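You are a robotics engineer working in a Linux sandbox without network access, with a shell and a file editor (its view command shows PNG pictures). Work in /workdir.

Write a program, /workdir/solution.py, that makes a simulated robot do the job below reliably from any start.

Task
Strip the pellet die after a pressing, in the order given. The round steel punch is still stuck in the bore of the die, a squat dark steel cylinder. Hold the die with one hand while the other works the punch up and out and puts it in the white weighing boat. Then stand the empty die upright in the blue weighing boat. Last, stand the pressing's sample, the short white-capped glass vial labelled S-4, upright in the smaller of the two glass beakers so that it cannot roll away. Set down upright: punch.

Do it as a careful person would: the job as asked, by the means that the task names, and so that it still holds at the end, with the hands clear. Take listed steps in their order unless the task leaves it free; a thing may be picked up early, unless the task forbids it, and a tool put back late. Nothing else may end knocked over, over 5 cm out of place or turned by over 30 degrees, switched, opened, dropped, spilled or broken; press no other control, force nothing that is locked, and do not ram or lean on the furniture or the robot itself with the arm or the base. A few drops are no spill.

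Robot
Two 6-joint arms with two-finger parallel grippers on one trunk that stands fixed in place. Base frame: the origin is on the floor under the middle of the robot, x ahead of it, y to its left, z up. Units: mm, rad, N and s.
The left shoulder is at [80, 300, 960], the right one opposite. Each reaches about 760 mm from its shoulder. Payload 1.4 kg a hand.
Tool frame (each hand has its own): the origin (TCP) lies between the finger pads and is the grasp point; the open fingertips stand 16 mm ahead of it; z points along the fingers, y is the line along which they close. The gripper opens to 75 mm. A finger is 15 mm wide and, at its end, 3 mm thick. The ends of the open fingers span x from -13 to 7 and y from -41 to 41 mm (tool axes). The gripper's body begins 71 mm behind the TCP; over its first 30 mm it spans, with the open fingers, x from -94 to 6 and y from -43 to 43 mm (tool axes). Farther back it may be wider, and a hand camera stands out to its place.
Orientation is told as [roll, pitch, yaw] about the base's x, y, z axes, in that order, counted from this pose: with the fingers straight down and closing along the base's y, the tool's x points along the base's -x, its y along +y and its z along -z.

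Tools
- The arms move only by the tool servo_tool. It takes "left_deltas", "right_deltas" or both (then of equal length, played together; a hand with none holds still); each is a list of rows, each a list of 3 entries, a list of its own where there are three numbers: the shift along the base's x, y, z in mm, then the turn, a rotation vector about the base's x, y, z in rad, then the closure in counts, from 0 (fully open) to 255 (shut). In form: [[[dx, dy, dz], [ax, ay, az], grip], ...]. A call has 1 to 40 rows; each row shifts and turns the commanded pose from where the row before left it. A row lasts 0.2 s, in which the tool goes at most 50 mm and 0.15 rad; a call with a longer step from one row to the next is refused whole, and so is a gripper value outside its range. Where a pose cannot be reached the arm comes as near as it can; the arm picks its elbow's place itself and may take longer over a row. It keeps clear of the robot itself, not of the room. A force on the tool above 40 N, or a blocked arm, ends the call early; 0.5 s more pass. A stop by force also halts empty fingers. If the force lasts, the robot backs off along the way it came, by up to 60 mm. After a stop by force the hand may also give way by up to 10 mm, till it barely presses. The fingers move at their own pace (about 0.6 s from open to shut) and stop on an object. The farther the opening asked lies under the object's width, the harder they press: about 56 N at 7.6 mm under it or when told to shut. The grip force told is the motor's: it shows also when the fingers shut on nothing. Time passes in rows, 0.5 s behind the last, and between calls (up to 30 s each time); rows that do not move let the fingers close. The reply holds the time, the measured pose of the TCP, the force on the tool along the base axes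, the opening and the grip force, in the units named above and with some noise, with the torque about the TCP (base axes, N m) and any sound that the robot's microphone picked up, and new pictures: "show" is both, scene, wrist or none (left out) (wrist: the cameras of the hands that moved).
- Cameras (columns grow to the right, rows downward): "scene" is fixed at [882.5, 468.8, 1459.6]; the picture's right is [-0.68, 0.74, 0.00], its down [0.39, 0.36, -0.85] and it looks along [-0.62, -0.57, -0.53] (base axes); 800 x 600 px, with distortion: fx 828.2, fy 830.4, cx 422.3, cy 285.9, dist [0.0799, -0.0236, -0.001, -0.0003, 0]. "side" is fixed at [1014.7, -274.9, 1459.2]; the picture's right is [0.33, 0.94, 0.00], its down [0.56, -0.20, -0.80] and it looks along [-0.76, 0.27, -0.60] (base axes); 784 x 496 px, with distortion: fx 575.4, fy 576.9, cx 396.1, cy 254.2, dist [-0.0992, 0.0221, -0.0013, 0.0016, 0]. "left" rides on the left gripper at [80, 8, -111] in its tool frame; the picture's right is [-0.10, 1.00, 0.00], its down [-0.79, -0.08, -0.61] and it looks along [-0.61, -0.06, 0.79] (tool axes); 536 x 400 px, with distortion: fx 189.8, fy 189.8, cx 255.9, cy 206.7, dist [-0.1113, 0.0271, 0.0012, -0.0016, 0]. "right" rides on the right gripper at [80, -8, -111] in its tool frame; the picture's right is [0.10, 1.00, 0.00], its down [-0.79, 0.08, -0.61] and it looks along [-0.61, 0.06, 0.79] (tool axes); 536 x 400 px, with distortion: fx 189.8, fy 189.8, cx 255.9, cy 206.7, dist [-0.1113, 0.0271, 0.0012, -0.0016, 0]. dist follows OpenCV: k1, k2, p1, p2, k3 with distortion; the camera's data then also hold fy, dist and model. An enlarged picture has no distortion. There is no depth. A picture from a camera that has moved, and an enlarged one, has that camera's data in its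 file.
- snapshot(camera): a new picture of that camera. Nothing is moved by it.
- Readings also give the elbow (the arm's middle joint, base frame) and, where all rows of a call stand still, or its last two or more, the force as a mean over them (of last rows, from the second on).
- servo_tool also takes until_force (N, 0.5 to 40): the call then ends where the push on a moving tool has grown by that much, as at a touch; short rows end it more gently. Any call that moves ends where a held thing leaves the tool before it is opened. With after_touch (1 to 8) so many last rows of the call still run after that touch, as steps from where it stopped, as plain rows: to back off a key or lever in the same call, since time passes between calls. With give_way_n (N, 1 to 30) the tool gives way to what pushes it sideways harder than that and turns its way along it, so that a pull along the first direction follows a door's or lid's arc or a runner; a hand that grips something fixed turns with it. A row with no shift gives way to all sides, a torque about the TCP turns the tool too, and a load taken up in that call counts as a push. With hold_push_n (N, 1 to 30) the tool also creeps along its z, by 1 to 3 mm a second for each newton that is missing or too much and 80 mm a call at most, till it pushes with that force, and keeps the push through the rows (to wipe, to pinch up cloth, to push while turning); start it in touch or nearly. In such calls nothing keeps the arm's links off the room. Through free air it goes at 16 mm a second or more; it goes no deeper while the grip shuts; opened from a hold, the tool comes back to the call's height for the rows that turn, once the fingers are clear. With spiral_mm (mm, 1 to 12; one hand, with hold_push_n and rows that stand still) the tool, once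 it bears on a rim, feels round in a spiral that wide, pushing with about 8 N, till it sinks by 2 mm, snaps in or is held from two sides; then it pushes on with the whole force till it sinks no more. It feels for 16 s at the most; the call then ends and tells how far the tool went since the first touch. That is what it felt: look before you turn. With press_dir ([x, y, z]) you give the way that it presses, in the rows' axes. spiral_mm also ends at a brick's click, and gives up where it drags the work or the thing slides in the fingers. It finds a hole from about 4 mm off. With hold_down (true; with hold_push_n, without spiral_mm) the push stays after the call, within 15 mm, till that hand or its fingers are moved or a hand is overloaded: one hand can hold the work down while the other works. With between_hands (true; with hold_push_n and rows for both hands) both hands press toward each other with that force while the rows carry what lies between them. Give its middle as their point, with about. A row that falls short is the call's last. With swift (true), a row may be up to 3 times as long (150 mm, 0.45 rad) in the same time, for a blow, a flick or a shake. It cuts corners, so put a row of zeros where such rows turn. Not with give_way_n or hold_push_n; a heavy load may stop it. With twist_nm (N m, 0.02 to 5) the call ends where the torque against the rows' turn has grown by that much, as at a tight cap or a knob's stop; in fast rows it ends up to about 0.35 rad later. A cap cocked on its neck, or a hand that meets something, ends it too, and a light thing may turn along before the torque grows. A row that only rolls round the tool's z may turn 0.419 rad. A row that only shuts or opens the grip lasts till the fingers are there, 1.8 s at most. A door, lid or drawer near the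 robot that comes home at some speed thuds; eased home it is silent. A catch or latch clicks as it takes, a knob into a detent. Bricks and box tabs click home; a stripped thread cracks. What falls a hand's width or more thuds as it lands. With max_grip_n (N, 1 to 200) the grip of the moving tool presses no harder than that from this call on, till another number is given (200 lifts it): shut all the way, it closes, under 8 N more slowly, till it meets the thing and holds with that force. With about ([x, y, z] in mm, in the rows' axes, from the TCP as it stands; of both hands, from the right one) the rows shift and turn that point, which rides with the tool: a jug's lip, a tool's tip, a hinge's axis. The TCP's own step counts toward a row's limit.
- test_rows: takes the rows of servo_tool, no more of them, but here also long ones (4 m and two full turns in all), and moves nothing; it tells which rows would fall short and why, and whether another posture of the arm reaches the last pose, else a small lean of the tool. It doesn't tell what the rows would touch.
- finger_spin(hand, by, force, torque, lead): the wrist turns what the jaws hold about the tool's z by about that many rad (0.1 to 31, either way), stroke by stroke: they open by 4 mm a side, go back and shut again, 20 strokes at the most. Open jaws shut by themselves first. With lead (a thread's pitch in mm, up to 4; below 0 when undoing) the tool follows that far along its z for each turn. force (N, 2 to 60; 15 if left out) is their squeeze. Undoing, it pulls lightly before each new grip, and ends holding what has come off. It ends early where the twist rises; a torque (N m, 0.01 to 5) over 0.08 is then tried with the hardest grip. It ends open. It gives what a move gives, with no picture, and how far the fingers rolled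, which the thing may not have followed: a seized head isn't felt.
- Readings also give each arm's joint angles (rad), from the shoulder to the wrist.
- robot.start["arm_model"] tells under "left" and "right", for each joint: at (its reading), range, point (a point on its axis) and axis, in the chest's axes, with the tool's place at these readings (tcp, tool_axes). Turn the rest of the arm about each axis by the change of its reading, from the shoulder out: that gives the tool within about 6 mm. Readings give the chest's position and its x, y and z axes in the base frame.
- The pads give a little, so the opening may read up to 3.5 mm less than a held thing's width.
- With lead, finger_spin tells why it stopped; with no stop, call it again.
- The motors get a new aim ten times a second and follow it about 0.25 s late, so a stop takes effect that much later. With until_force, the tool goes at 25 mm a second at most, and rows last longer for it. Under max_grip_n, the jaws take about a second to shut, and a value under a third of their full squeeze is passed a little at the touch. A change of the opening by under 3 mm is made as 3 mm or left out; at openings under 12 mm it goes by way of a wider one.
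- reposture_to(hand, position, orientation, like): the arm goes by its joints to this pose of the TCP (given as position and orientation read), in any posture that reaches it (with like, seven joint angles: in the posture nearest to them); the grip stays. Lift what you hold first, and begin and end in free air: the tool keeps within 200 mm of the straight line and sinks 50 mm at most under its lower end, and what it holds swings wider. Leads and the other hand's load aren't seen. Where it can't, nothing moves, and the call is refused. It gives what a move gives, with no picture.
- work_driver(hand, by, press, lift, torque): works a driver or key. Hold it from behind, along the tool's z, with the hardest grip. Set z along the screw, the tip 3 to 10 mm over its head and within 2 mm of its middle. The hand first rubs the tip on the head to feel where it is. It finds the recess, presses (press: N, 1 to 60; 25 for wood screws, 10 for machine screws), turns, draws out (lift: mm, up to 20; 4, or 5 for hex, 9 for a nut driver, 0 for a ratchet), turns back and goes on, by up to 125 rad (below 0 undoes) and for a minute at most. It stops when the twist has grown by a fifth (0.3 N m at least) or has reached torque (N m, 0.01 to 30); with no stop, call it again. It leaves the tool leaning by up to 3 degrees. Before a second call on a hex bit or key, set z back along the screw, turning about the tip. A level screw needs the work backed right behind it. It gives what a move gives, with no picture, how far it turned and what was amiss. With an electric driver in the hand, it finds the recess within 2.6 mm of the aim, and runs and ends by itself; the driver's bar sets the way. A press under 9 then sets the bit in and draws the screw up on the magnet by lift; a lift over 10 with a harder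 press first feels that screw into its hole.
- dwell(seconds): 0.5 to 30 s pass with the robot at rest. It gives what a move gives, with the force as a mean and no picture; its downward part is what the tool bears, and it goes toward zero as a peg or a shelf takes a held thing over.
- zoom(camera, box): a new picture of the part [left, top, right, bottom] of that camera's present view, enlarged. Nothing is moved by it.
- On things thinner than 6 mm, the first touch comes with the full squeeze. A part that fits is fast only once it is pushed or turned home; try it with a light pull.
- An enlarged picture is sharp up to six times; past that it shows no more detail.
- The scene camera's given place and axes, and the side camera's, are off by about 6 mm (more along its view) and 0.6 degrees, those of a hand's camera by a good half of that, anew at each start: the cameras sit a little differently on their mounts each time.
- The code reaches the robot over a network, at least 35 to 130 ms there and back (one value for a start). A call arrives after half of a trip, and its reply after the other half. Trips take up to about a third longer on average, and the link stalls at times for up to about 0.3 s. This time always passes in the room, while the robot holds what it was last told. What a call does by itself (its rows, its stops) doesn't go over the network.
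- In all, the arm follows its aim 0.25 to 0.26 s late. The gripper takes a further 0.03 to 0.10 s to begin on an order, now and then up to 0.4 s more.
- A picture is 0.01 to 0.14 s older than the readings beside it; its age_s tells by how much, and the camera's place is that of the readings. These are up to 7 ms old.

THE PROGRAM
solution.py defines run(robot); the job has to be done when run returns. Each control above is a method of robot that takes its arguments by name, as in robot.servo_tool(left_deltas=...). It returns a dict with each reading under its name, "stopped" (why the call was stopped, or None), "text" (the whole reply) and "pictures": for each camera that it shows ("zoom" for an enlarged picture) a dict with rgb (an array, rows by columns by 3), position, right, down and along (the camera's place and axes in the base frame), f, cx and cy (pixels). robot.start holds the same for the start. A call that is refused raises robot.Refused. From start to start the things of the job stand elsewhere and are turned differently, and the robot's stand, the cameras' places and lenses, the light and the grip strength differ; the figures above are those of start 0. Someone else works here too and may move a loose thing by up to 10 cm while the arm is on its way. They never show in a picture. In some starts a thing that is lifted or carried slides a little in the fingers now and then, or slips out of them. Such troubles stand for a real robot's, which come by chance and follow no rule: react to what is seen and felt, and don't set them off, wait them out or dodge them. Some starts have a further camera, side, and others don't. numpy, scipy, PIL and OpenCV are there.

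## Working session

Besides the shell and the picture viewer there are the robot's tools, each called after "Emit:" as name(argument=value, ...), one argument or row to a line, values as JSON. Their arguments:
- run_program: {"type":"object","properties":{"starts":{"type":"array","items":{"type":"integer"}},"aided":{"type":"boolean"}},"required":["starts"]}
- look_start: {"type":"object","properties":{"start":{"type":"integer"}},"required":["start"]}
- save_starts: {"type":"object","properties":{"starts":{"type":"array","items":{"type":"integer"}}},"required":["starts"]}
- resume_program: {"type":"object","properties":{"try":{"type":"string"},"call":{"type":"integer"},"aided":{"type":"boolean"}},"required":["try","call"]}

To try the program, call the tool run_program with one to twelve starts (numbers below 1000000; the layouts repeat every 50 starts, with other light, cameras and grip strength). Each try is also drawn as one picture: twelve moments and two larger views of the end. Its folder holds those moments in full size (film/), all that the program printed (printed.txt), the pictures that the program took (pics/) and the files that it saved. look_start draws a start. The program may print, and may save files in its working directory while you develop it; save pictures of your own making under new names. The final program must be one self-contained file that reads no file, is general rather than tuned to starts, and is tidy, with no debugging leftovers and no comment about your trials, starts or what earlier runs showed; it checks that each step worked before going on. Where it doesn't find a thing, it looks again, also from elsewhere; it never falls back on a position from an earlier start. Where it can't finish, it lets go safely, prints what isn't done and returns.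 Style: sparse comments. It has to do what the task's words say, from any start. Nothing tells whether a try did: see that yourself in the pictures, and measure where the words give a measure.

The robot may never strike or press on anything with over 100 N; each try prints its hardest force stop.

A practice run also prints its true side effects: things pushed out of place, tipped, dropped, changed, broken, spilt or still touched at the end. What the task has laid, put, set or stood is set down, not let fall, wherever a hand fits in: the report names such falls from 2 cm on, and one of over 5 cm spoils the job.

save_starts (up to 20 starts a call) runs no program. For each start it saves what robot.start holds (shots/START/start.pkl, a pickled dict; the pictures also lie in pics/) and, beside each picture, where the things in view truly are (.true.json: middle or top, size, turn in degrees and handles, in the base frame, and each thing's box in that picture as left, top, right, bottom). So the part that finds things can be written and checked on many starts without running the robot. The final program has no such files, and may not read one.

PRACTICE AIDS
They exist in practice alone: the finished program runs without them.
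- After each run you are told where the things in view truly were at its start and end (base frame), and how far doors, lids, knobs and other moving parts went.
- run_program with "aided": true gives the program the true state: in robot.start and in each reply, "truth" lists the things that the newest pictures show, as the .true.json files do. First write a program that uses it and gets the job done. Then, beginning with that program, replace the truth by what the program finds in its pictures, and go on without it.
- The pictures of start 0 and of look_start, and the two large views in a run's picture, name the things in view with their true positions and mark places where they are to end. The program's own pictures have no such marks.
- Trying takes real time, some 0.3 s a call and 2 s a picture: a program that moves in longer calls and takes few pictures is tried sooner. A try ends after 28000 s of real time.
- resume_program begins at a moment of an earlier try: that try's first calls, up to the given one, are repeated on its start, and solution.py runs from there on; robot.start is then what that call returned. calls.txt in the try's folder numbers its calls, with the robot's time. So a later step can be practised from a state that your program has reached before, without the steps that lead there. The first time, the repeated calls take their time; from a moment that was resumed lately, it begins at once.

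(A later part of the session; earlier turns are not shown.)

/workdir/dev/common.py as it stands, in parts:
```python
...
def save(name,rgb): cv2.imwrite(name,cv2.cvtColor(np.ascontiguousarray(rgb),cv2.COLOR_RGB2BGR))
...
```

Emit:
run_program(
  starts=[601,607,613,616,622,628,634,637,645,649],
)

```text
start 601: the program ran to its end; ended at 158 s after 141 calls; force stops 0; side effects: none; picture: runs/033_start601/film.png
truly, at the start (base frame, mm): pellet die middle [500.0, 0.0, 880.0], turned -90.0 degrees; die punch middle [500.0, 0.0, 893.0], turned -90.0 degrees; weighing boat middle [579.0, 235.0, 870.0], turned 61.0 degrees; weighing boat middle [596.0, -118.0, 870.0], turned 10.0 degrees; vial middle [460.0, -200.0, 890.0], turned -90.0 degrees; small beaker middle [573.0, -339.0, 898.0], turned 14.0 degrees; vial cap middle [460.0, -200.0, 917.0], turned -90.0 degrees; stirring rod middle [680.0, -350.0, 863.0], turned -88.0 degrees; teaspoon middle [690.0, 230.0, 867.0], turned -86.0 degrees; tall vial middle [700.0, 450.0, 908.0], turned -90.0 degrees; vial cap middle [700.0, 450.0, 953.0], turned -90.0 degrees; pellet press power button middle [780.0, -405.0, 955.0], slid to -0.0 (shut 0.0, open 2.0); balance tare button middle [802.0, 200.0, 917.0], slid to -0.0 (shut 0.0, open 2.0); pellet press release button middle [807.0, -405.0, 976.0], slid to -0.0 (shut 0.0, open 2.0); top bench unit drawer middle [650.0, -600.0, 688.0], slid to 0.0 (shut 0.0, open 475.0); tall vial middle [700.0, 627.0, 911.0], turned -80.0 degrees
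truly, at the end (base frame, mm): pellet die middle [594.0, -119.0, 887.0], turned -99.0 degrees; die punch middle [578.0, 233.0, 889.0], turned 2.0 degrees; weighing boat middle [579.0, 235.0, 870.0], turned 61.0 degrees; weighing boat middle [594.0, -119.0, 870.0], turned 10.0 degrees; vial middle [578.0, -340.0, 893.0], turned -110.0 degrees; small beaker middle [573.0, -339.0, 898.0], turned 14.0 degrees; vial cap middle [578.0, -340.0, 920.0], turned -110.0 degrees; vial cap middle [700.0, 450.0, 953.0], turned -90.0 degrees; stirring rod middle [680.0, -350.0, 863.0], turned -88.0 degrees; tall vial middle [700.0, 450.0, 908.0], turned -90.0 degrees; teaspoon middle [690.0, 230.0, 867.0], turned -86.0 degrees
truly, parts that move: pellet press power button slides from 0 (shut) to 2 (open) mm: -0 at the start, -0 to -0 on the way, -0 at the end; balance tare button slides from 0 (shut) to 2 (open) mm: -0 at the start, -0 to -0 on the way, -0 at the end; pellet press release button slides from 0 (shut) to 2 (open) mm: -0 at the start, -0 to -0 on the way, -0 at the end; top bench unit drawer slides from 0 (shut) to 475 (open) mm: 0 at the start, 0 to 0 on the way, 0 at the end; balance right door slides from 0 (shut) to 150 (open) mm: 0 at the start, 0 to 0 on the way, 0 at the end; mixer cup slides from 0 (shut) to 3 (open) mm: -0 at the start, -0 to -0 on the way, -0 at the end
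Done: the punch, the die and the vial stand in their places.

start 607: the program ran to its end; ended at 168 s after 153 calls; force stops 0; side effects: none; picture: runs/033_start607/film.png
truly, at the start (base frame, mm): pellet die middle [500.0, 50.0, 880.0], turned -90.0 degrees; die punch middle [500.0, 50.0, 893.0], turned -90.0 degrees; weighing boat middle [548.0, 224.0, 870.0], turned -41.0 degrees; weighing boat middle [637.0, 90.0, 870.0], turned -33.0 degrees; vial middle [460.0, -150.0, 890.0], turned -90.0 degrees; small beaker middle [562.0, -231.0, 898.0], turned 27.0 degrees; vial cap middle [460.0, -150.0, 917.0], turned -90.0 degrees; stirring rod middle [680.0, -300.0, 863.0], turned -88.0 degrees; teaspoon middle [690.0, 280.0, 867.0], turned -86.0 degrees; tall vial middle [700.0, 500.0, 908.0], turned -90.0 degrees; vial cap middle [700.0, 500.0, 953.0], turned -90.0 degrees; pellet press power button middle [780.0, -355.0, 955.0], slid to -0.0 (shut 0.0, open 2.0); top bench unit drawer middle [650.0, -550.0, 688.0], slid to 0.0 (shut 0.0, open 475.0); balance tare button middle [802.0, 250.0, 917.0], slid to -0.0 (shut 0.0, open 2.0); vortex mixer middle [767.0, -520.0, 897.0], turned -90.0 degrees; mixer cup middle [770.0, -520.0, 942.0], slid to -0.0 (shut 0.0, open 3.0)
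truly, at the end (base frame, mm): pellet die middle [637.0, 91.0, 887.0], turned -70.0 degrees; die punch middle [543.0, 226.0, 889.0], turned -26.0 degrees; weighing boat middle [549.0, 224.0, 870.0], turned -41.0 degrees; weighing boat middle [637.0, 91.0, 870.0], turned -33.0 degrees; vial middle [563.0, -229.0, 893.0], turned -100.0 degrees; small beaker middle [562.0, -231.0, 898.0], turned 27.0 degrees; vial cap middle [563.0, -229.0, 920.0], turned -100.0 degrees; stirring rod middle [680.0, -300.0, 863.0], turned -88.0 degrees; vial cap middle [700.0, 500.0, 953.0], turned -90.0 degrees; teaspoon middle [690.0, 280.0, 867.0], turned -86.0 degrees; tall vial middle [700.0, 500.0, 908.0], turned -90.0 degrees; pellet press power button middle [780.0, -355.0, 955.0], slid to -0.0 (shut 0.0, open 2.0)
truly, parts that move: pellet press power button slides from 0 (shut) to 2 (open) mm: -0 at the start, -0 to -0 on the way, -0 at the end; top bench unit drawer slides from 0 (shut) to 475 (open) mm: 0 at the start, 0 to 0 on the way, 0 at the end; balance tare button slides from 0 (shut) to 2 (open) mm: -0 at the start, -0 to -0 on the way, -0 at the end; mixer cup slides from 0 (shut) to 3 (open) mm: -0 at the start, -0 to -0 on the way, -0 at the end; balance right door slides from 0 (shut) to 150 (open) mm: 0 at the start, 0 to 0 on the way, 0 at the end; pellet press guard door turns from 0 (shut) to 115 (open) degrees: 0 at the start, 0 to 0 on the way, 0 at the end; pellet press ram slides from 0 (shut) to 10 (open) mm: -0 at the start, -0 to -0 on the way, -0 at the end
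Setback: the die isn't where it was.
Done: the punch, the die and the vial stand in their places.

start 613: the program ran to its end; ended at 175 s after 157 calls; force stops 0; side effects: none; picture: runs/033_start613/film.png
truly, at the start (base frame, mm): pellet die middle [450.0, -50.0, 880.0], turned -90.0 degrees; die punch middle [450.0, -50.0, 893.0], turned -90.0 degrees; weighing boat middle [368.0, 159.0, 870.0], turned -148.0 degrees; weighing boat middle [539.0, -105.0, 870.0], turned -64.0 degrees; vial middle [410.0, -250.0, 890.0], turned -90.0 degrees; small beaker middle [523.0, -276.0, 898.0], turned 131.0 degrees; vial cap middle [410.0, -250.0, 917.0], turned -90.0 degrees; tall vial middle [650.0, 400.0, 908.0], turned -90.0 degrees; vial cap middle [650.0, 400.0, 953.0], turned -90.0 degrees; teaspoon middle [640.0, 180.0, 867.0], turned -86.0 degrees; stirring rod middle [630.0, -400.0, 863.0], turned -88.0 degrees; tall vial middle [650.0, 577.0, 911.0], turned -80.0 degrees; vial cap middle [650.0, 577.0, 956.0], turned -80.0 degrees; balance tare button middle [752.0, 150.0, 917.0], slid to -0.0 (shut 0.0, open 2.0); vial middle [650.0, 608.0, 893.0], turned -88.0 degrees; vial cap middle [650.0, 608.0, 920.0], turned -88.0 degrees
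truly, at the end (base frame, mm): pellet die middle [537.0, -107.0, 887.0], turned -95.0 degrees; die punch middle [369.0, 157.0, 889.0], turned -71.0 degrees; weighing boat middle [370.0, 158.0, 870.0], turned -149.0 degrees; weighing boat middle [537.0, -107.0, 870.0], turned -65.0 degrees; vial middle [519.0, -276.0, 893.0], turned -95.0 degrees; small beaker middle [523.0, -276.0, 898.0], turned 131.0 degrees; vial cap middle [519.0, -276.0, 920.0], turned -95.0 degrees; vial cap middle [650.0, 400.0, 953.0], turned -90.0 degrees; tall vial middle [650.0, 400.0, 908.0], turned -90.0 degrees; stirring rod middle [630.0, -400.0, 863.0], turned -88.0 degrees; teaspoon middle [640.0, 180.0, 867.0], turned -86.0 degrees; vial cap middle [650.0, 577.0, 956.0], turned -80.0 degrees; tall vial middle [650.0, 577.0, 911.0], turned -80.0 degrees; vial cap middle [650.0, 608.0, 920.0], turned -88.0 degrees; vial middle [650.0, 608.0, 893.0], turned -88.0 degrees
truly, parts that move: balance tare button slides from 0 (shut) to 2 (open) mm: -0 at the start, -0 to -0 on the way, -0 at the end; pellet press power button slides from 0 (shut) to 2 (open) mm: -0 at the start, -0 to -0 on the way, -0 at the end; pellet press release button slides from 0 (shut) to 2 (open) mm: -0 at the start, -0 to -0 on the way, -0 at the end; pellet press guard door turns from 0 (shut) to 115 (open) degrees: 0 at the start, 0 to 0 on the way, 0 at the end; pellet press ram slides from 0 (shut) to 10 (open) mm: -0 at the start, -0 to -0 on the way, -0 at the end; mixer cup slides from 0 (shut) to 3 (open) mm: -0 at the start, -0 to -0 on the way, -0 at the end
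Setback: the die isn't where it was.
Done: the punch, the die and the vial stand in their places.

start 616: the program ran to its end; ended at 168 s after 168 calls; force stops 0; side effects: none; picture: runs/033_start616/film.png
truly, at the start (base frame, mm): pellet die middle [450.0, 50.0, 880.0], turned -90.0 degrees; die punch middle [450.0, 50.0, 893.0], turned -90.0 degrees; weighing boat middle [494.0, 275.0, 870.0], turned -36.0 degrees; weighing boat middle [589.0, 147.0, 870.0], turned 25.0 degrees; vial middle [410.0, -150.0, 890.0], turned -90.0 degrees; small beaker middle [485.0, -59.0, 898.0], turned 116.0 degrees; vial cap middle [410.0, -150.0, 917.0], turned -90.0 degrees; stirring rod middle [630.0, -300.0, 863.0], turned -88.0 degrees; teaspoon middle [640.0, 280.0, 867.0], turned -86.0 degrees; tall vial middle [650.0, 500.0, 908.0], turned -90.0 degrees; vial cap middle [650.0, 500.0, 953.0], turned -90.0 degrees; pellet press power button middle [730.0, -355.0, 955.0], slid to -0.0 (shut 0.0, open 2.0); balance tare button middle [752.0, 250.0, 917.0], slid to -0.0 (shut 0.0, open 2.0); pellet press release button middle [757.0, -355.0, 976.0], slid to -0.0 (shut 0.0, open 2.0); top bench unit drawer middle [600.0, -550.0, 688.0], slid to 0.0 (shut 0.0, open 475.0); vortex mixer middle [717.0, -520.0, 897.0], turned -90.0 degrees
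truly, at the end (base frame, mm): pellet die middle [589.0, 145.0, 887.0], turned -76.0 degrees; die punch middle [489.0, 277.0, 889.0], turned -16.0 degrees; weighing boat middle [496.0, 275.0, 870.0], turned -36.0 degrees; weighing boat middle [588.0, 145.0, 870.0], turned 25.0 degrees; vial middle [481.0, -61.0, 893.0], turned -79.0 degrees; small beaker middle [483.0, -60.0, 898.0], turned 117.0 degrees; vial cap middle [481.0, -61.0, 920.0], turned -79.0 degrees; stirring rod middle [630.0, -300.0, 863.0], turned -88.0 degrees; teaspoon middle [640.0, 280.0, 867.0], turned -86.0 degrees; vial cap middle [650.0, 500.0, 953.0], turned -90.0 degrees; tall vial middle [650.0, 500.0, 908.0], turned -90.0 degrees; pellet press power button middle [730.0, -355.0, 955.0], slid to -0.0 (shut 0.0, open 2.0); pellet press release button middle [757.0, -355.0, 976.0], slid to -0.0 (shut 0.0, open 2.0); balance tare button middle [752.0, 250.0, 917.0], slid to -0.0 (shut 0.0, open 2.0); mixer cup middle [720.0, -520.0, 942.0], slid to -0.0 (shut 0.0, open 3.0)
truly, parts that move: pellet press power button slides from 0 (shut) to 2 (open) mm: -0 at the start, -0 to -0 on the way, -0 at the end; balance tare button slides from 0 (shut) to 2 (open) mm: -0 at the start, -0 to -0 on the way, -0 at the end; pellet press release button slides from 0 (shut) to 2 (open) mm: -0 at the start, -0 to -0 on the way, -0 at the end; top bench unit drawer slides from 0 (shut) to 475 (open) mm: 0 at the start, 0 to 0 on the way, 0 at the end; mixer cup slides from 0 (shut) to 3 (open) mm: -0 at the start, -0 to -0 on the way, -0 at the end; balance right door slides from 0 (shut) to 150 (open) mm: 0 at the start, 0 to 0 on the way, 0 at the end
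Setback: the die left the fingers.
Done: the punch, the die and the vial stand in their places.

start 622: the program ran to its end; ended at 211 s after 212 calls; force stops 0; side effects: none; picture: runs/033_start622/film.png
truly, at the start (base frame, mm): pellet die middle [500.0, 50.0, 880.0], turned -90.0 degrees; die punch middle [500.0, 50.0, 893.0], turned -90.0 degrees; weighing boat middle [535.0, 340.0, 870.0], turned -28.0 degrees; weighing boat middle [637.0, 40.0, 870.0], turned -144.0 degrees; vial middle [460.0, -150.0, 890.0], turned -90.0 degrees; small beaker middle [508.0, -262.0, 898.0], turned -55.0 degrees; vial cap middle [460.0, -150.0, 917.0], turned -90.0 degrees; teaspoon middle [690.0, 280.0, 867.0], turned -86.0 degrees; tall vial middle [700.0, 500.0, 908.0], turned -90.0 degrees; vial cap middle [700.0, 500.0, 953.0], turned -90.0 degrees; stirring rod middle [680.0, -300.0, 863.0], turned -88.0 degrees; balance tare button middle [802.0, 250.0, 917.0], slid to -0.0 (shut 0.0, open 2.0)
truly, at the end (base frame, mm): pellet die middle [634.0, 43.0, 887.0], turned -94.0 degrees; die punch middle [528.0, 341.0, 889.0], turned -3.0 degrees; weighing boat middle [536.0, 340.0, 870.0], turned -28.0 degrees; weighing boat middle [634.0, 43.0, 870.0], turned -145.0 degrees; vial middle [507.0, -263.0, 893.0], turned -105.0 degrees; small beaker middle [508.0, -262.0, 898.0], turned -55.0 degrees; vial cap middle [507.0, -263.0, 920.0], turned -105.0 degrees; stirring rod middle [680.0, -300.0, 863.0], turned -88.0 degrees; teaspoon middle [690.0, 280.0, 867.0], turned -86.0 degrees; vial cap middle [700.0, 500.0, 953.0], turned -90.0 degrees; tall vial middle [700.0, 500.0, 908.0], turned -90.0 degrees
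truly, parts that move: balance tare button slides from 0 (shut) to 2 (open) mm: -0 at the start, -0 to -0 on the way, -0 at the end; pellet press power button slides from 0 (shut) to 2 (open) mm: -0 at the start, -0 to -0 on the way, -0 at the end; pellet press guard door turns from 0 (shut) to 115 (open) degrees: 0 at the start, 0 to 0 on the way, 0 at the end; balance right door slides from 0 (shut) to 150 (open) mm: 0 at the start, 0 to 0 on the way, 0 at the end; pellet press release button slides from 0 (shut) to 2 (open) mm: -0 at the start, -0 to -0 on the way, -0 at the end; pellet press start button slides from 0 (shut) to 2 (open) mm: -0 at the start, -0 to -0 on the way, -0 at the end; mixer cup slides from 0 (shut) to 3 (open) mm: -0 at the start, -0 to -0 on the way, -0 at the end; top bench unit drawer slides from 0 (shut) to 475 (open) mm: 0 at the start, 0 to 0 on the way, 0 at the end
Setback: the die left the fingers.
Setback: the die left the fingers.
Done: the punch, the die and the vial stand in their places.

start 628: the program ran to its end; ended at 141 s after 139 calls; force stops 0; side effects: none; picture: runs/033_start628/film.png
truly, at the start (base frame, mm): pellet die middle [400.0, -50.0, 880.0], turned -90.0 degrees; die punch middle [400.0, -50.0, 893.0], turned -90.0 degrees; weighing boat middle [403.0, 266.0, 870.0], turned 114.0 degrees; weighing boat middle [516.0, -93.0, 870.0], turned 125.0 degrees; vial middle [360.0, -250.0, 890.0], turned -90.0 degrees; small beaker middle [455.0, -209.0, 898.0], turned 142.0 degrees; vial cap middle [360.0, -250.0, 917.0], turned -90.0 degrees; stirring rod middle [580.0, -400.0, 863.0], turned -88.0 degrees; tall vial middle [600.0, 400.0, 908.0], turned -90.0 degrees; vial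 cap middle [600.0, 400.0, 953.0], turned -90.0 degrees; teaspoon middle [590.0, 180.0, 867.0], turned -86.0 degrees; pellet press power button middle [680.0, -455.0, 955.0], slid to -0.0 (shut 0.0, open 2.0); tall vial middle [600.0, 577.0, 911.0], turned -80.0 degrees; balance tare button middle [702.0, 150.0, 917.0], slid to -0.0 (shut 0.0, open 2.0); vial cap middle [600.0, 577.0, 956.0], turned -80.0 degrees; pellet press release button middle [707.0, -455.0, 976.0], slid to -0.0 (shut 0.0, open 2.0)
truly, at the end (base frame, mm): pellet die middle [513.0, -95.0, 887.0], turned -95.0 degrees; die punch middle [400.0, 265.0, 889.0], turned -25.0 degrees; weighing boat middle [404.0, 266.0, 870.0], turned 114.0 degrees; weighing boat middle [513.0, -95.0, 870.0], turned 124.0 degrees; vial middle [453.0, -210.0, 893.0], turned -90.0 degrees; small beaker middle [455.0, -209.0, 898.0], turned 142.0 degrees; vial cap middle [453.0, -210.0, 920.0], turned -90.0 degrees; vial cap middle [600.0, 400.0, 953.0], turned -90.0 degrees; tall vial middle [600.0, 400.0, 908.0], turned -90.0 degrees; stirring rod middle [580.0, -400.0, 863.0], turned -88.0 degrees; vial cap middle [600.0, 577.0, 956.0], turned -80.0 degrees; teaspoon middle [590.0, 180.0, 867.0], turned -86.0 degrees; tall vial middle [600.0, 577.0, 911.0], turned -80.0 degrees; vial cap middle [600.0, 608.0, 920.0], turned -88.0 degrees; vial middle [600.0, 608.0, 893.0], turned -88.0 degrees; vial cap middle [600.0, 639.0, 920.0], turned -96.0 degrees
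truly, parts that move: pellet press power button slides from 0 (shut) to 2 (open) mm: -0 at the start, -0 to -0 on the way, -0 at the end; balance tare button slides from 0 (shut) to 2 (open) mm: -0 at the start, -0 to -0 on the way, -0 at the end; pellet press release button slides from 0 (shut) to 2 (open) mm: -0 at the start, -0 to -0 on the way, -0 at the end; pellet press start button slides from 0 (shut) to 2 (open) mm: -0 at the start, -0 to -0 on the way, -0 at the end; pellet press guard door turns from 0 (shut) to 115 (open) degrees: 0 at the start, 0 to 0 on the way, 0 at the end
Done: the punch, the die and the vial stand in their places.

start 634: the program ran to its end; ended at 181 s after 171 calls; force stops 0; side effects: none; picture: runs/033_start634/film.png
truly, at the start (base frame, mm): pellet die middle [500.0, 50.0, 880.0], turned -90.0 degrees; die punch middle [500.0, 50.0, 893.0], turned -90.0 degrees; weighing boat middle [463.0, 158.0, 870.0], turned -132.0 degrees; weighing boat middle [599.0, 67.0, 870.0], turned -82.0 degrees; vial middle [460.0, -150.0, 890.0], turned -90.0 degrees; small beaker middle [553.0, -48.0, 898.0], turned -56.0 degrees; vial cap middle [460.0, -150.0, 917.0], turned -90.0 degrees; stirring rod middle [680.0, -300.0, 863.0], turned -88.0 degrees; teaspoon middle [690.0, 280.0, 867.0], turned -86.0 degrees; tall vial middle [700.0, 500.0, 908.0], turned -90.0 degrees; vial cap middle [700.0, 500.0, 953.0], turned -90.0 degrees; balance tare button middle [802.0, 250.0, 917.0], slid to -0.0 (shut 0.0, open 2.0); top bench unit drawer middle [650.0, -550.0, 688.0], slid to 0.0 (shut 0.0, open 475.0); vortex mixer middle [767.0, -520.0, 897.0], turned -90.0 degrees; mixer cup middle [770.0, -520.0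, 942.0], slid to -0.0 (shut 0.0, open 3.0)
truly, at the end (base frame, mm): pellet die middle [598.0, 69.0, 887.0], turned -80.0 degrees; die punch middle [462.0, 157.0, 889.0], turned -47.0 degrees; weighing boat middle [465.0, 158.0, 870.0], turned -132.0 degrees; weighing boat middle [598.0, 69.0, 870.0], turned -83.0 degrees; vial middle [559.0, -49.0, 893.0], turned -85.0 degrees; small beaker middle [554.0, -49.0, 898.0], turned -55.0 degrees; vial cap middle [559.0, -49.0, 920.0], turned -85.0 degrees; stirring rod middle [680.0, -300.0, 863.0], turned -88.0 degrees; vial cap middle [700.0, 500.0, 953.0], turned -90.0 degrees; teaspoon middle [690.0, 280.0, 867.0], turned -86.0 degrees; tall vial middle [700.0, 500.0, 908.0], turned -90.0 degrees
truly, parts that move: balance tare button slides from 0 (shut) to 2 (open) mm: -0 at the start, -0 to -0 on the way, -0 at the end; top bench unit drawer slides from 0 (shut) to 475 (open) mm: 0 at the start, 0 to 0 on the way, 0 at the end; mixer cup slides from 0 (shut) to 3 (open) mm: -0 at the start, -0 to -0 on the way, -0 at the end; balance right door slides from 0 (shut) to 150 (open) mm: 0 at the start, 0 to 0 on the way, 0 at the end
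Done: the punch, the die and the vial stand in their places.

start 637: the program ran to its end; ended at 138 s after 139 calls; force stops 0; side effects: none; picture: runs/033_start637/film.png
truly, at the start (base frame, mm): pellet die middle [450.0, -50.0, 880.0], turned -90.0 degrees; die punch middle [450.0, -50.0, 893.0], turned -90.0 degrees; weighing boat middle [426.0, 160.0, 870.0], turned 112.0 degrees; weighing boat middle [550.0, -71.0, 870.0], turned 62.0 degrees; vial middle [410.0, -250.0, 890.0], turned -90.0 degrees; small beaker middle [526.0, -293.0, 898.0], turned -164.0 degrees; vial cap middle [410.0, -250.0, 917.0], turned -90.0 degrees; tall vial middle [650.0, 400.0, 908.0], turned -90.0 degrees; vial cap middle [650.0, 400.0, 953.0], turned -90.0 degrees; teaspoon middle [640.0, 180.0, 867.0], turned -86.0 degrees; stirring rod middle [630.0, -400.0, 863.0], turned -88.0 degrees; tall vial middle [650.0, 577.0, 911.0], turned -80.0 degrees; vial cap middle [650.0, 577.0, 956.0], turned -80.0 degrees; balance tare button middle [752.0, 150.0, 917.0], slid to -0.0 (shut 0.0, open 2.0); vial middle [650.0, 608.0, 893.0], turned -88.0 degrees; vial cap middle [650.0, 608.0, 920.0], turned -88.0 degrees
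truly, at the end (base frame, mm): pellet die middle [547.0, -74.0, 887.0], turned -95.0 degrees; die punch middle [427.0, 159.0, 889.0], turned -30.0 degrees; weighing boat middle [429.0, 159.0, 870.0], turned 112.0 degrees; weighing boat middle [547.0, -74.0, 870.0], turned 62.0 degrees; vial middle [524.0, -293.0, 893.0], turned -101.0 degrees; small beaker middle [526.0, -293.0, 898.0], turned -164.0 degrees; vial cap middle [524.0, -293.0, 920.0], turned -101.0 degrees; vial cap middle [650.0, 400.0, 953.0], turned -90.0 degrees; tall vial middle [650.0, 400.0, 908.0], turned -90.0 degrees; stirring rod middle [630.0, -400.0, 863.0], turned -88.0 degrees; vial cap middle [650.0, 577.0, 956.0], turned -80.0 degrees; teaspoon middle [640.0, 180.0, 867.0], turned -86.0 degrees; tall vial middle [650.0, 577.0, 911.0], turned -80.0 degrees; pellet press power button middle [730.0, -455.0, 955.0], slid to -0.0 (shut 0.0, open 2.0); vial cap middle [650.0, 608.0, 920.0], turned -88.0 degrees; vial middle [650.0, 608.0, 893.0], turned -88.0 degrees
truly, parts that move: balance tare button slides from 0 (shut) to 2 (open) mm: -0 at the start, -0 to -0 on the way, -0 at the end; pellet press power button slides from 0 (shut) to 2 (open) mm: -0 at the start, -0 to -0 on the way, -0 at the end; pellet press release button slides from 0 (shut) to 2 (open) mm: -0 at the start, -0 to -0 on the way, -0 at the end; balance right door slides from 0 (shut) to 150 (open) mm: 0 at the start, 0 to 0 on the way, 0 at the end; mixer cup slides from 0 (shut) to 3 (open) mm: -0 at the start, -0 to -0 on the way, -0 at the end
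Done: the punch, the die and the vial stand in their places.

start 645: the program ran to its end; ended at 159 s after 142 calls; force stops 0; side effects: none; picture: runs/033_start645/film.png
truly, at the start (base frame, mm): pellet die middle [450.0, 0.0, 880.0], turned -90.0 degrees; die punch middle [450.0, 0.0, 893.0], turned -90.0 degrees; weighing boat middle [507.0, 287.0, 870.0], turned -119.0 degrees; weighing boat middle [539.0, -68.0, 870.0], turned 34.0 degrees; vial middle [410.0, -200.0, 890.0], turned -90.0 degrees; small beaker middle [575.0, -171.0, 898.0], turned 139.0 degrees; vial cap middle [410.0, -200.0, 917.0], turned -90.0 degrees; stirring rod middle [630.0, -350.0, 863.0], turned -88.0 degrees; teaspoon middle [640.0, 230.0, 867.0], turned -86.0 degrees; tall vial middle [650.0, 450.0, 908.0], turned -90.0 degrees; vial cap middle [650.0, 450.0, 953.0], turned -90.0 degrees; pellet press power button middle [730.0, -405.0, 955.0], slid to -0.0 (shut 0.0, open 2.0); balance tare button middle [752.0, 200.0, 917.0], slid to -0.0 (shut 0.0, open 2.0); pellet press release button middle [757.0, -405.0, 976.0], slid to -0.0 (shut 0.0, open 2.0); tall vial middle [650.0, 627.0, 911.0], turned -80.0 degrees; vortex mixer middle [717.0, -570.0, 897.0], turned -90.0 degrees
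truly, at the end (base frame, mm): pellet die middle [538.0, -69.0, 887.0], turned -106.0 degrees; die punch middle [500.0, 288.0, 889.0], turned -5.0 degrees; weighing boat middle [507.0, 287.0, 870.0], turned -119.0 degrees; weighing boat middle [538.0, -69.0, 870.0], turned 34.0 degrees; vial middle [578.0, -169.0, 893.0], turned -95.0 degrees; small beaker middle [575.0, -171.0, 898.0], turned 139.0 degrees; vial cap middle [578.0, -169.0, 920.0], turned -95.0 degrees; vial cap middle [650.0, 450.0, 953.0], turned -90.0 degrees; stirring rod middle [630.0, -350.0, 863.0], turned -88.0 degrees; tall vial middle [650.0, 450.0, 908.0], turned -90.0 degrees; teaspoon middle [640.0, 230.0, 867.0], turned -86.0 degrees; vial cap middle [650.0, 627.0, 956.0], turned -80.0 degrees
truly, parts that move: pellet press power button slides from 0 (shut) to 2 (open) mm: -0 at the start, -0 to -0 on the way, -0 at the end; balance tare button slides from 0 (shut) to 2 (open) mm: -0 at the start, -0 to -0 on the way, -0 at the end; pellet press release button slides from 0 (shut) to 2 (open) mm: -0 at the start, -0 to -0 on the way, -0 at the end; mixer cup slides from 0 (shut) to 3 (open) mm: -0 at the start, -0 to -0 on the way, -0 at the end
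Done: the punch, the die and the vial stand in their places.

start 649: the program ran to its end; ended at 213 s after 191 calls; force stops 0; side effects: none; picture: runs/033_start649/film.png
truly, at the start (base frame, mm): pellet die middle [500.0, 0.0, 880.0], turned -90.0 degrees; die punch middle [500.0, 0.0, 893.0], turned -90.0 degrees; weighing boat middle [465.0, 272.0, 870.0], turned -8.0 degrees; weighing boat middle [609.0, -112.0, 870.0], turned -89.0 degrees; vial middle [460.0, -200.0, 890.0], turned -90.0 degrees; small beaker middle [574.0, -206.0, 898.0], turned 83.0 degrees; vial cap middle [460.0, -200.0, 917.0], turned -90.0 degrees; stirring rod middle [680.0, -350.0, 863.0], turned -88.0 degrees; teaspoon middle [690.0, 230.0, 867.0], turned -86.0 degrees; tall vial middle [700.0, 450.0, 908.0], turned -90.0 degrees; vial cap middle [700.0, 450.0, 953.0], turned -90.0 degrees; pellet press power button middle [780.0, -405.0, 955.0], slid to -0.0 (shut 0.0, open 2.0); balance tare button middle [802.0, 200.0, 917.0], slid to -0.0 (shut 0.0, open 2.0); pellet press release button middle [807.0, -405.0, 976.0], slid to -0.0 (shut 0.0, open 2.0); top bench unit drawer middle [650.0, -600.0, 688.0], slid to 0.0 (shut 0.0, open 475.0); tall vial middle [700.0, 627.0, 911.0], turned -80.0 degrees
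truly, at the end (base frame, mm): pellet die middle [609.0, -111.0, 887.0], turned -117.0 degrees; die punch middle [466.0, 273.0, 889.0], turned 2.0 degrees; weighing boat middle [467.0, 272.0, 870.0], turned -8.0 degrees; weighing boat middle [609.0, -111.0, 870.0], turned -89.0 degrees; vial middle [577.0, -205.0, 893.0], turned -89.0 degrees; small beaker middle [574.0, -206.0, 898.0], turned 83.0 degrees; vial cap middle [577.0, -205.0, 920.0], turned -89.0 degrees; vial cap middle [700.0, 450.0, 953.0], turned -90.0 degrees; stirring rod middle [680.0, -350.0, 863.0], turned -88.0 degrees; tall vial middle [700.0, 450.0, 908.0], turned -90.0 degrees; teaspoon middle [690.0, 230.0, 867.0], turned -86.0 degrees
truly, parts that move: pellet press power button slides from 0 (shut) to 2 (open) mm: -0 at the start, -0 to -0 on the way, -0 at the end; balance tare button slides from 0 (shut) to 2 (open) mm: -0 at the start, -0 to -0 on the way, -0 at the end; pellet press release button slides from 0 (shut) to 2 (open) mm: -0 at the start, -0 to -0 on the way, -0 at the end; top bench unit drawer slides from 0 (shut) to 475 (open) mm: 0 at the start, 0 to 0 on the way, 0 at the end; balance right door slides from 0 (shut) to 150 (open) mm: 0 at the start, 0 to 0 on the way, 0 at the end; pellet press start button slides from 0 (shut) to 2 (open) mm: -0 at the start, -0 to -0 on the way, -0 at the end; mixer cup slides from 0 (shut) to 3 (open) mm: -0 at the start, -0 to -0 on the way, -0 at the end
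Setback: the die isn't where it was.
Setback: the die left the fingers.
Done: the punch, the die and the vial stand in their places.
```

View /workdir/runs/033_start622/film.png

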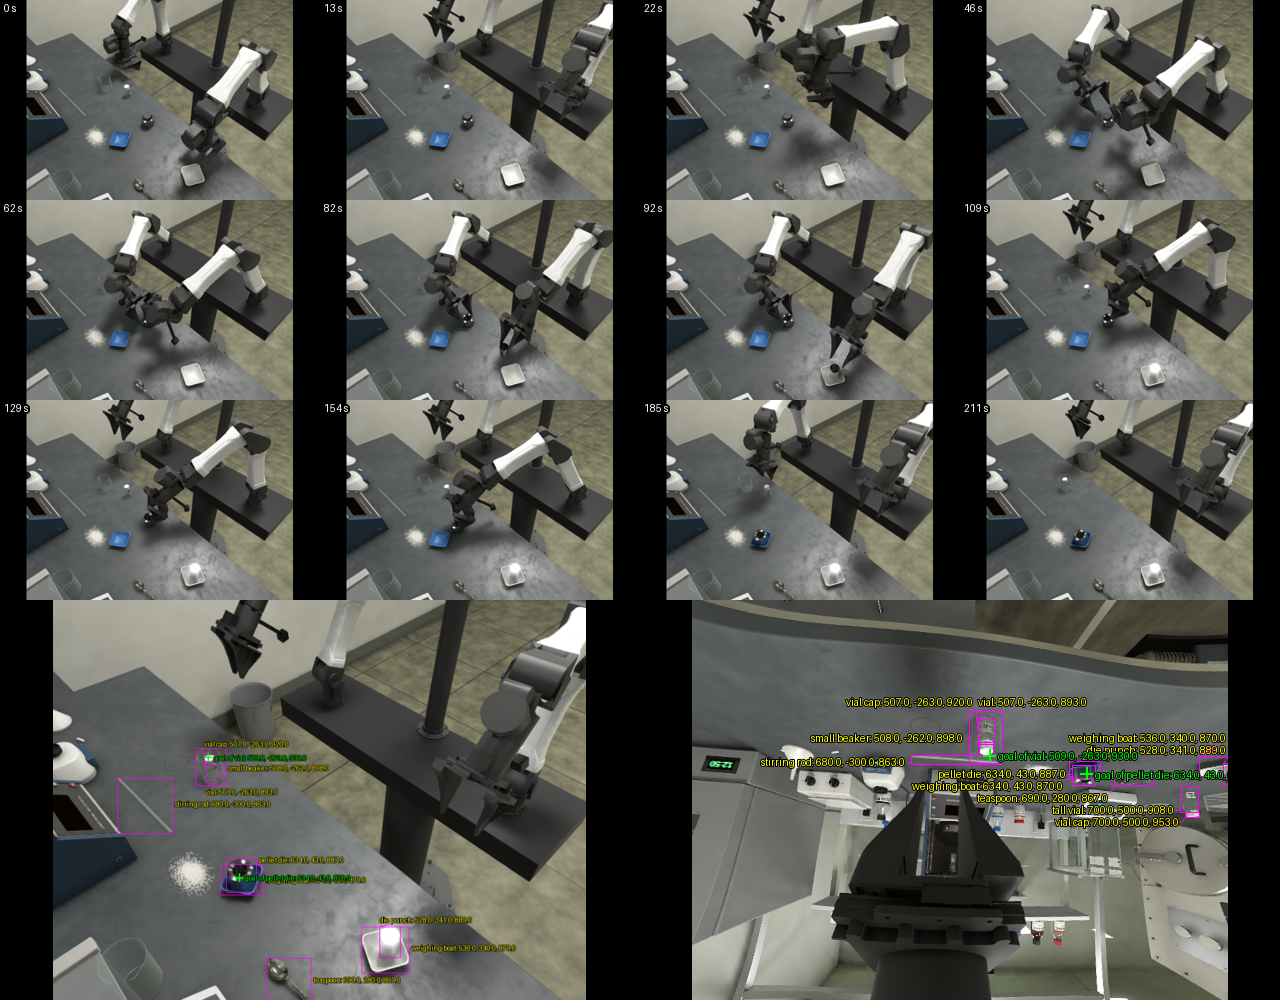

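```bash
cd /workdir; python - <<'E'
import glob,json,numpy as np,cv2,os
from PIL import Image
tiles=[]
for d in sorted(glob.glob('runs/033_*')):
    f=sorted(glob.glob(d+'/film/*.png'))[-1]
    im=np.array(Image.open(f).convert('RGB'))
    h,w=im.shape[:2]
    c=im[int(h*.38):int(h*.98),int(w*.2):int(w*.92)]
    c=cv2.resize(c,(480,300),interpolation=cv2.INTER_AREA)
    cv2.putText(c,d[-3:],(5,22),0,0.8,(255,255,0),2); tiles.append(c)
while len(tiles)%3: tiles.append(tiles[0]*0)
Image.fromarray(np.vstack([np.hstack(tiles[i:i+3]) for i in range(0,len(tiles),3)])).save('dev/ends.png')
E
```

```text
(no output)
```

View /workdir/dev/ends.png

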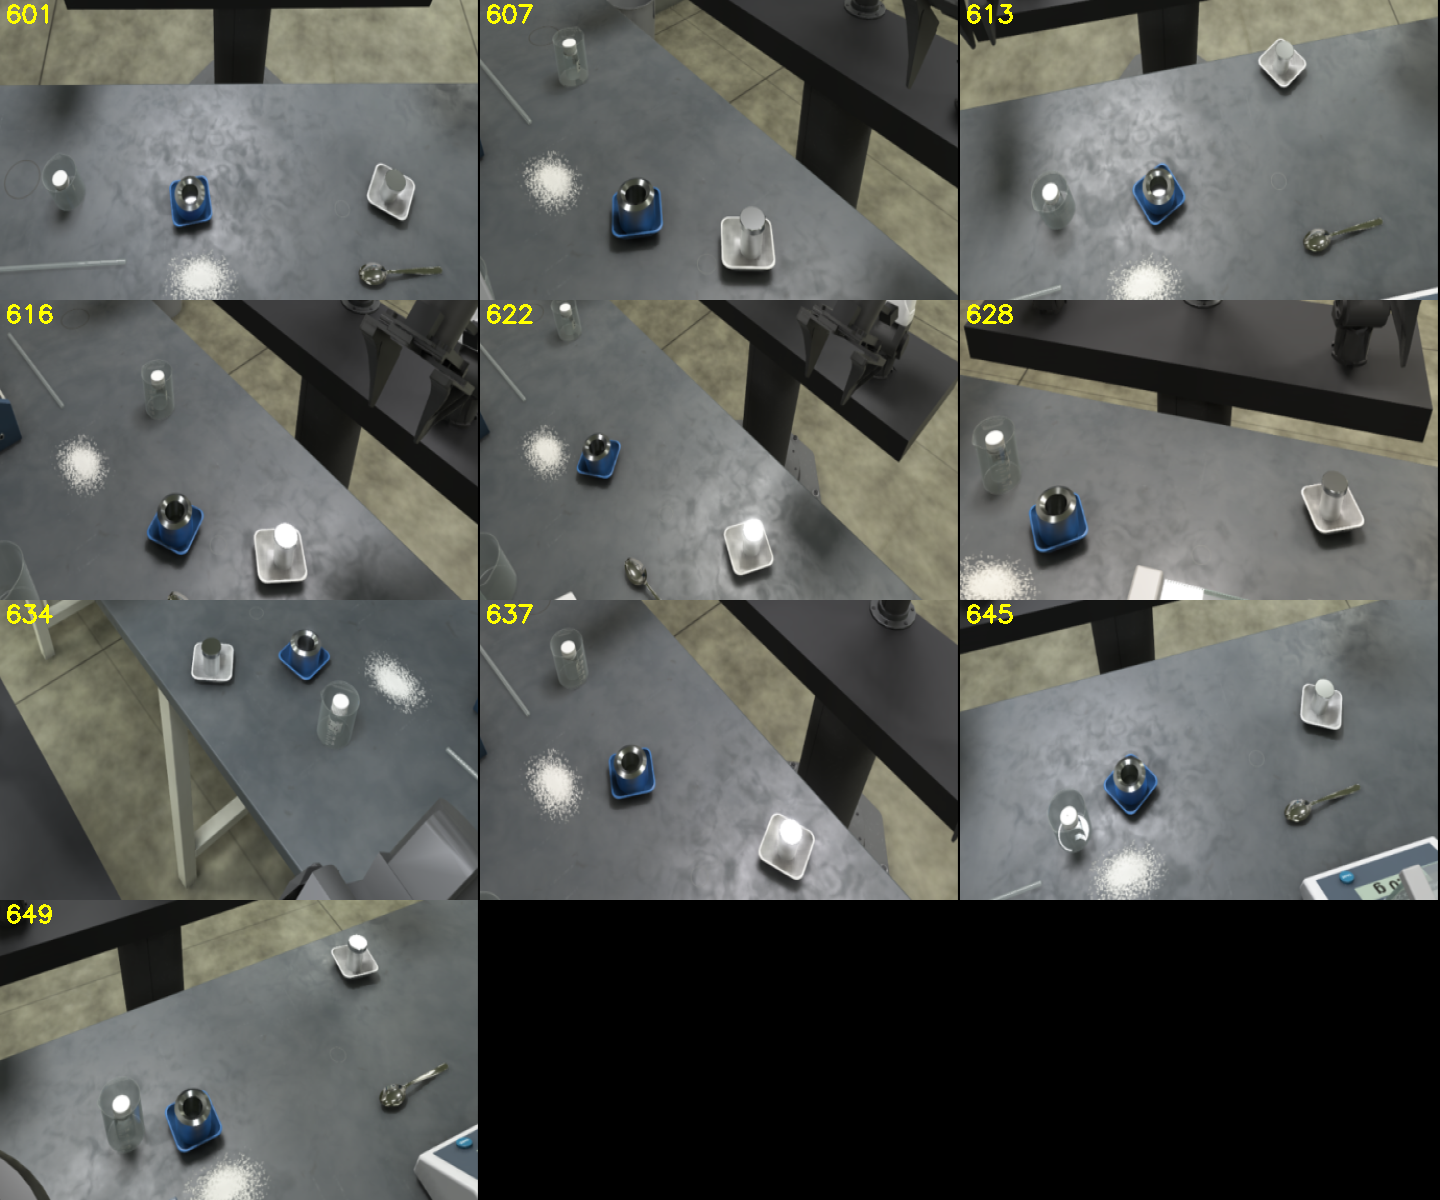

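```bash
cd /workdir; python - <<'E'
import glob,json,numpy as np,cv2,os
from PIL import Image
rows=[]
for s in (607,613,649):
    d=f'runs/033_start{s}'
    fs=sorted(glob.glob(d+'/film/*.png'))[:6]
    tiles=[]
    for f in fs[1:6]:
        im=np.array(Image.open(f).convert('RGB')); h,w=im.shape[:2]
        c=cv2.resize(im[int(h*.3):int(h*.9),int(w*.2):int(w*.8)],(300,225),interpolation=cv2.INTER_AREA)
        cv2.putText(c,f'{s} '+os.path.basename(f)[3:-4],(5,20),0,0.6,(255,255,0),2); tiles.append(c)
    rows.append(np.hstack(tiles))
Image.fromarray(np.vstack(rows)).save('dev/moved.png')
E
```

```text
(no output)
```

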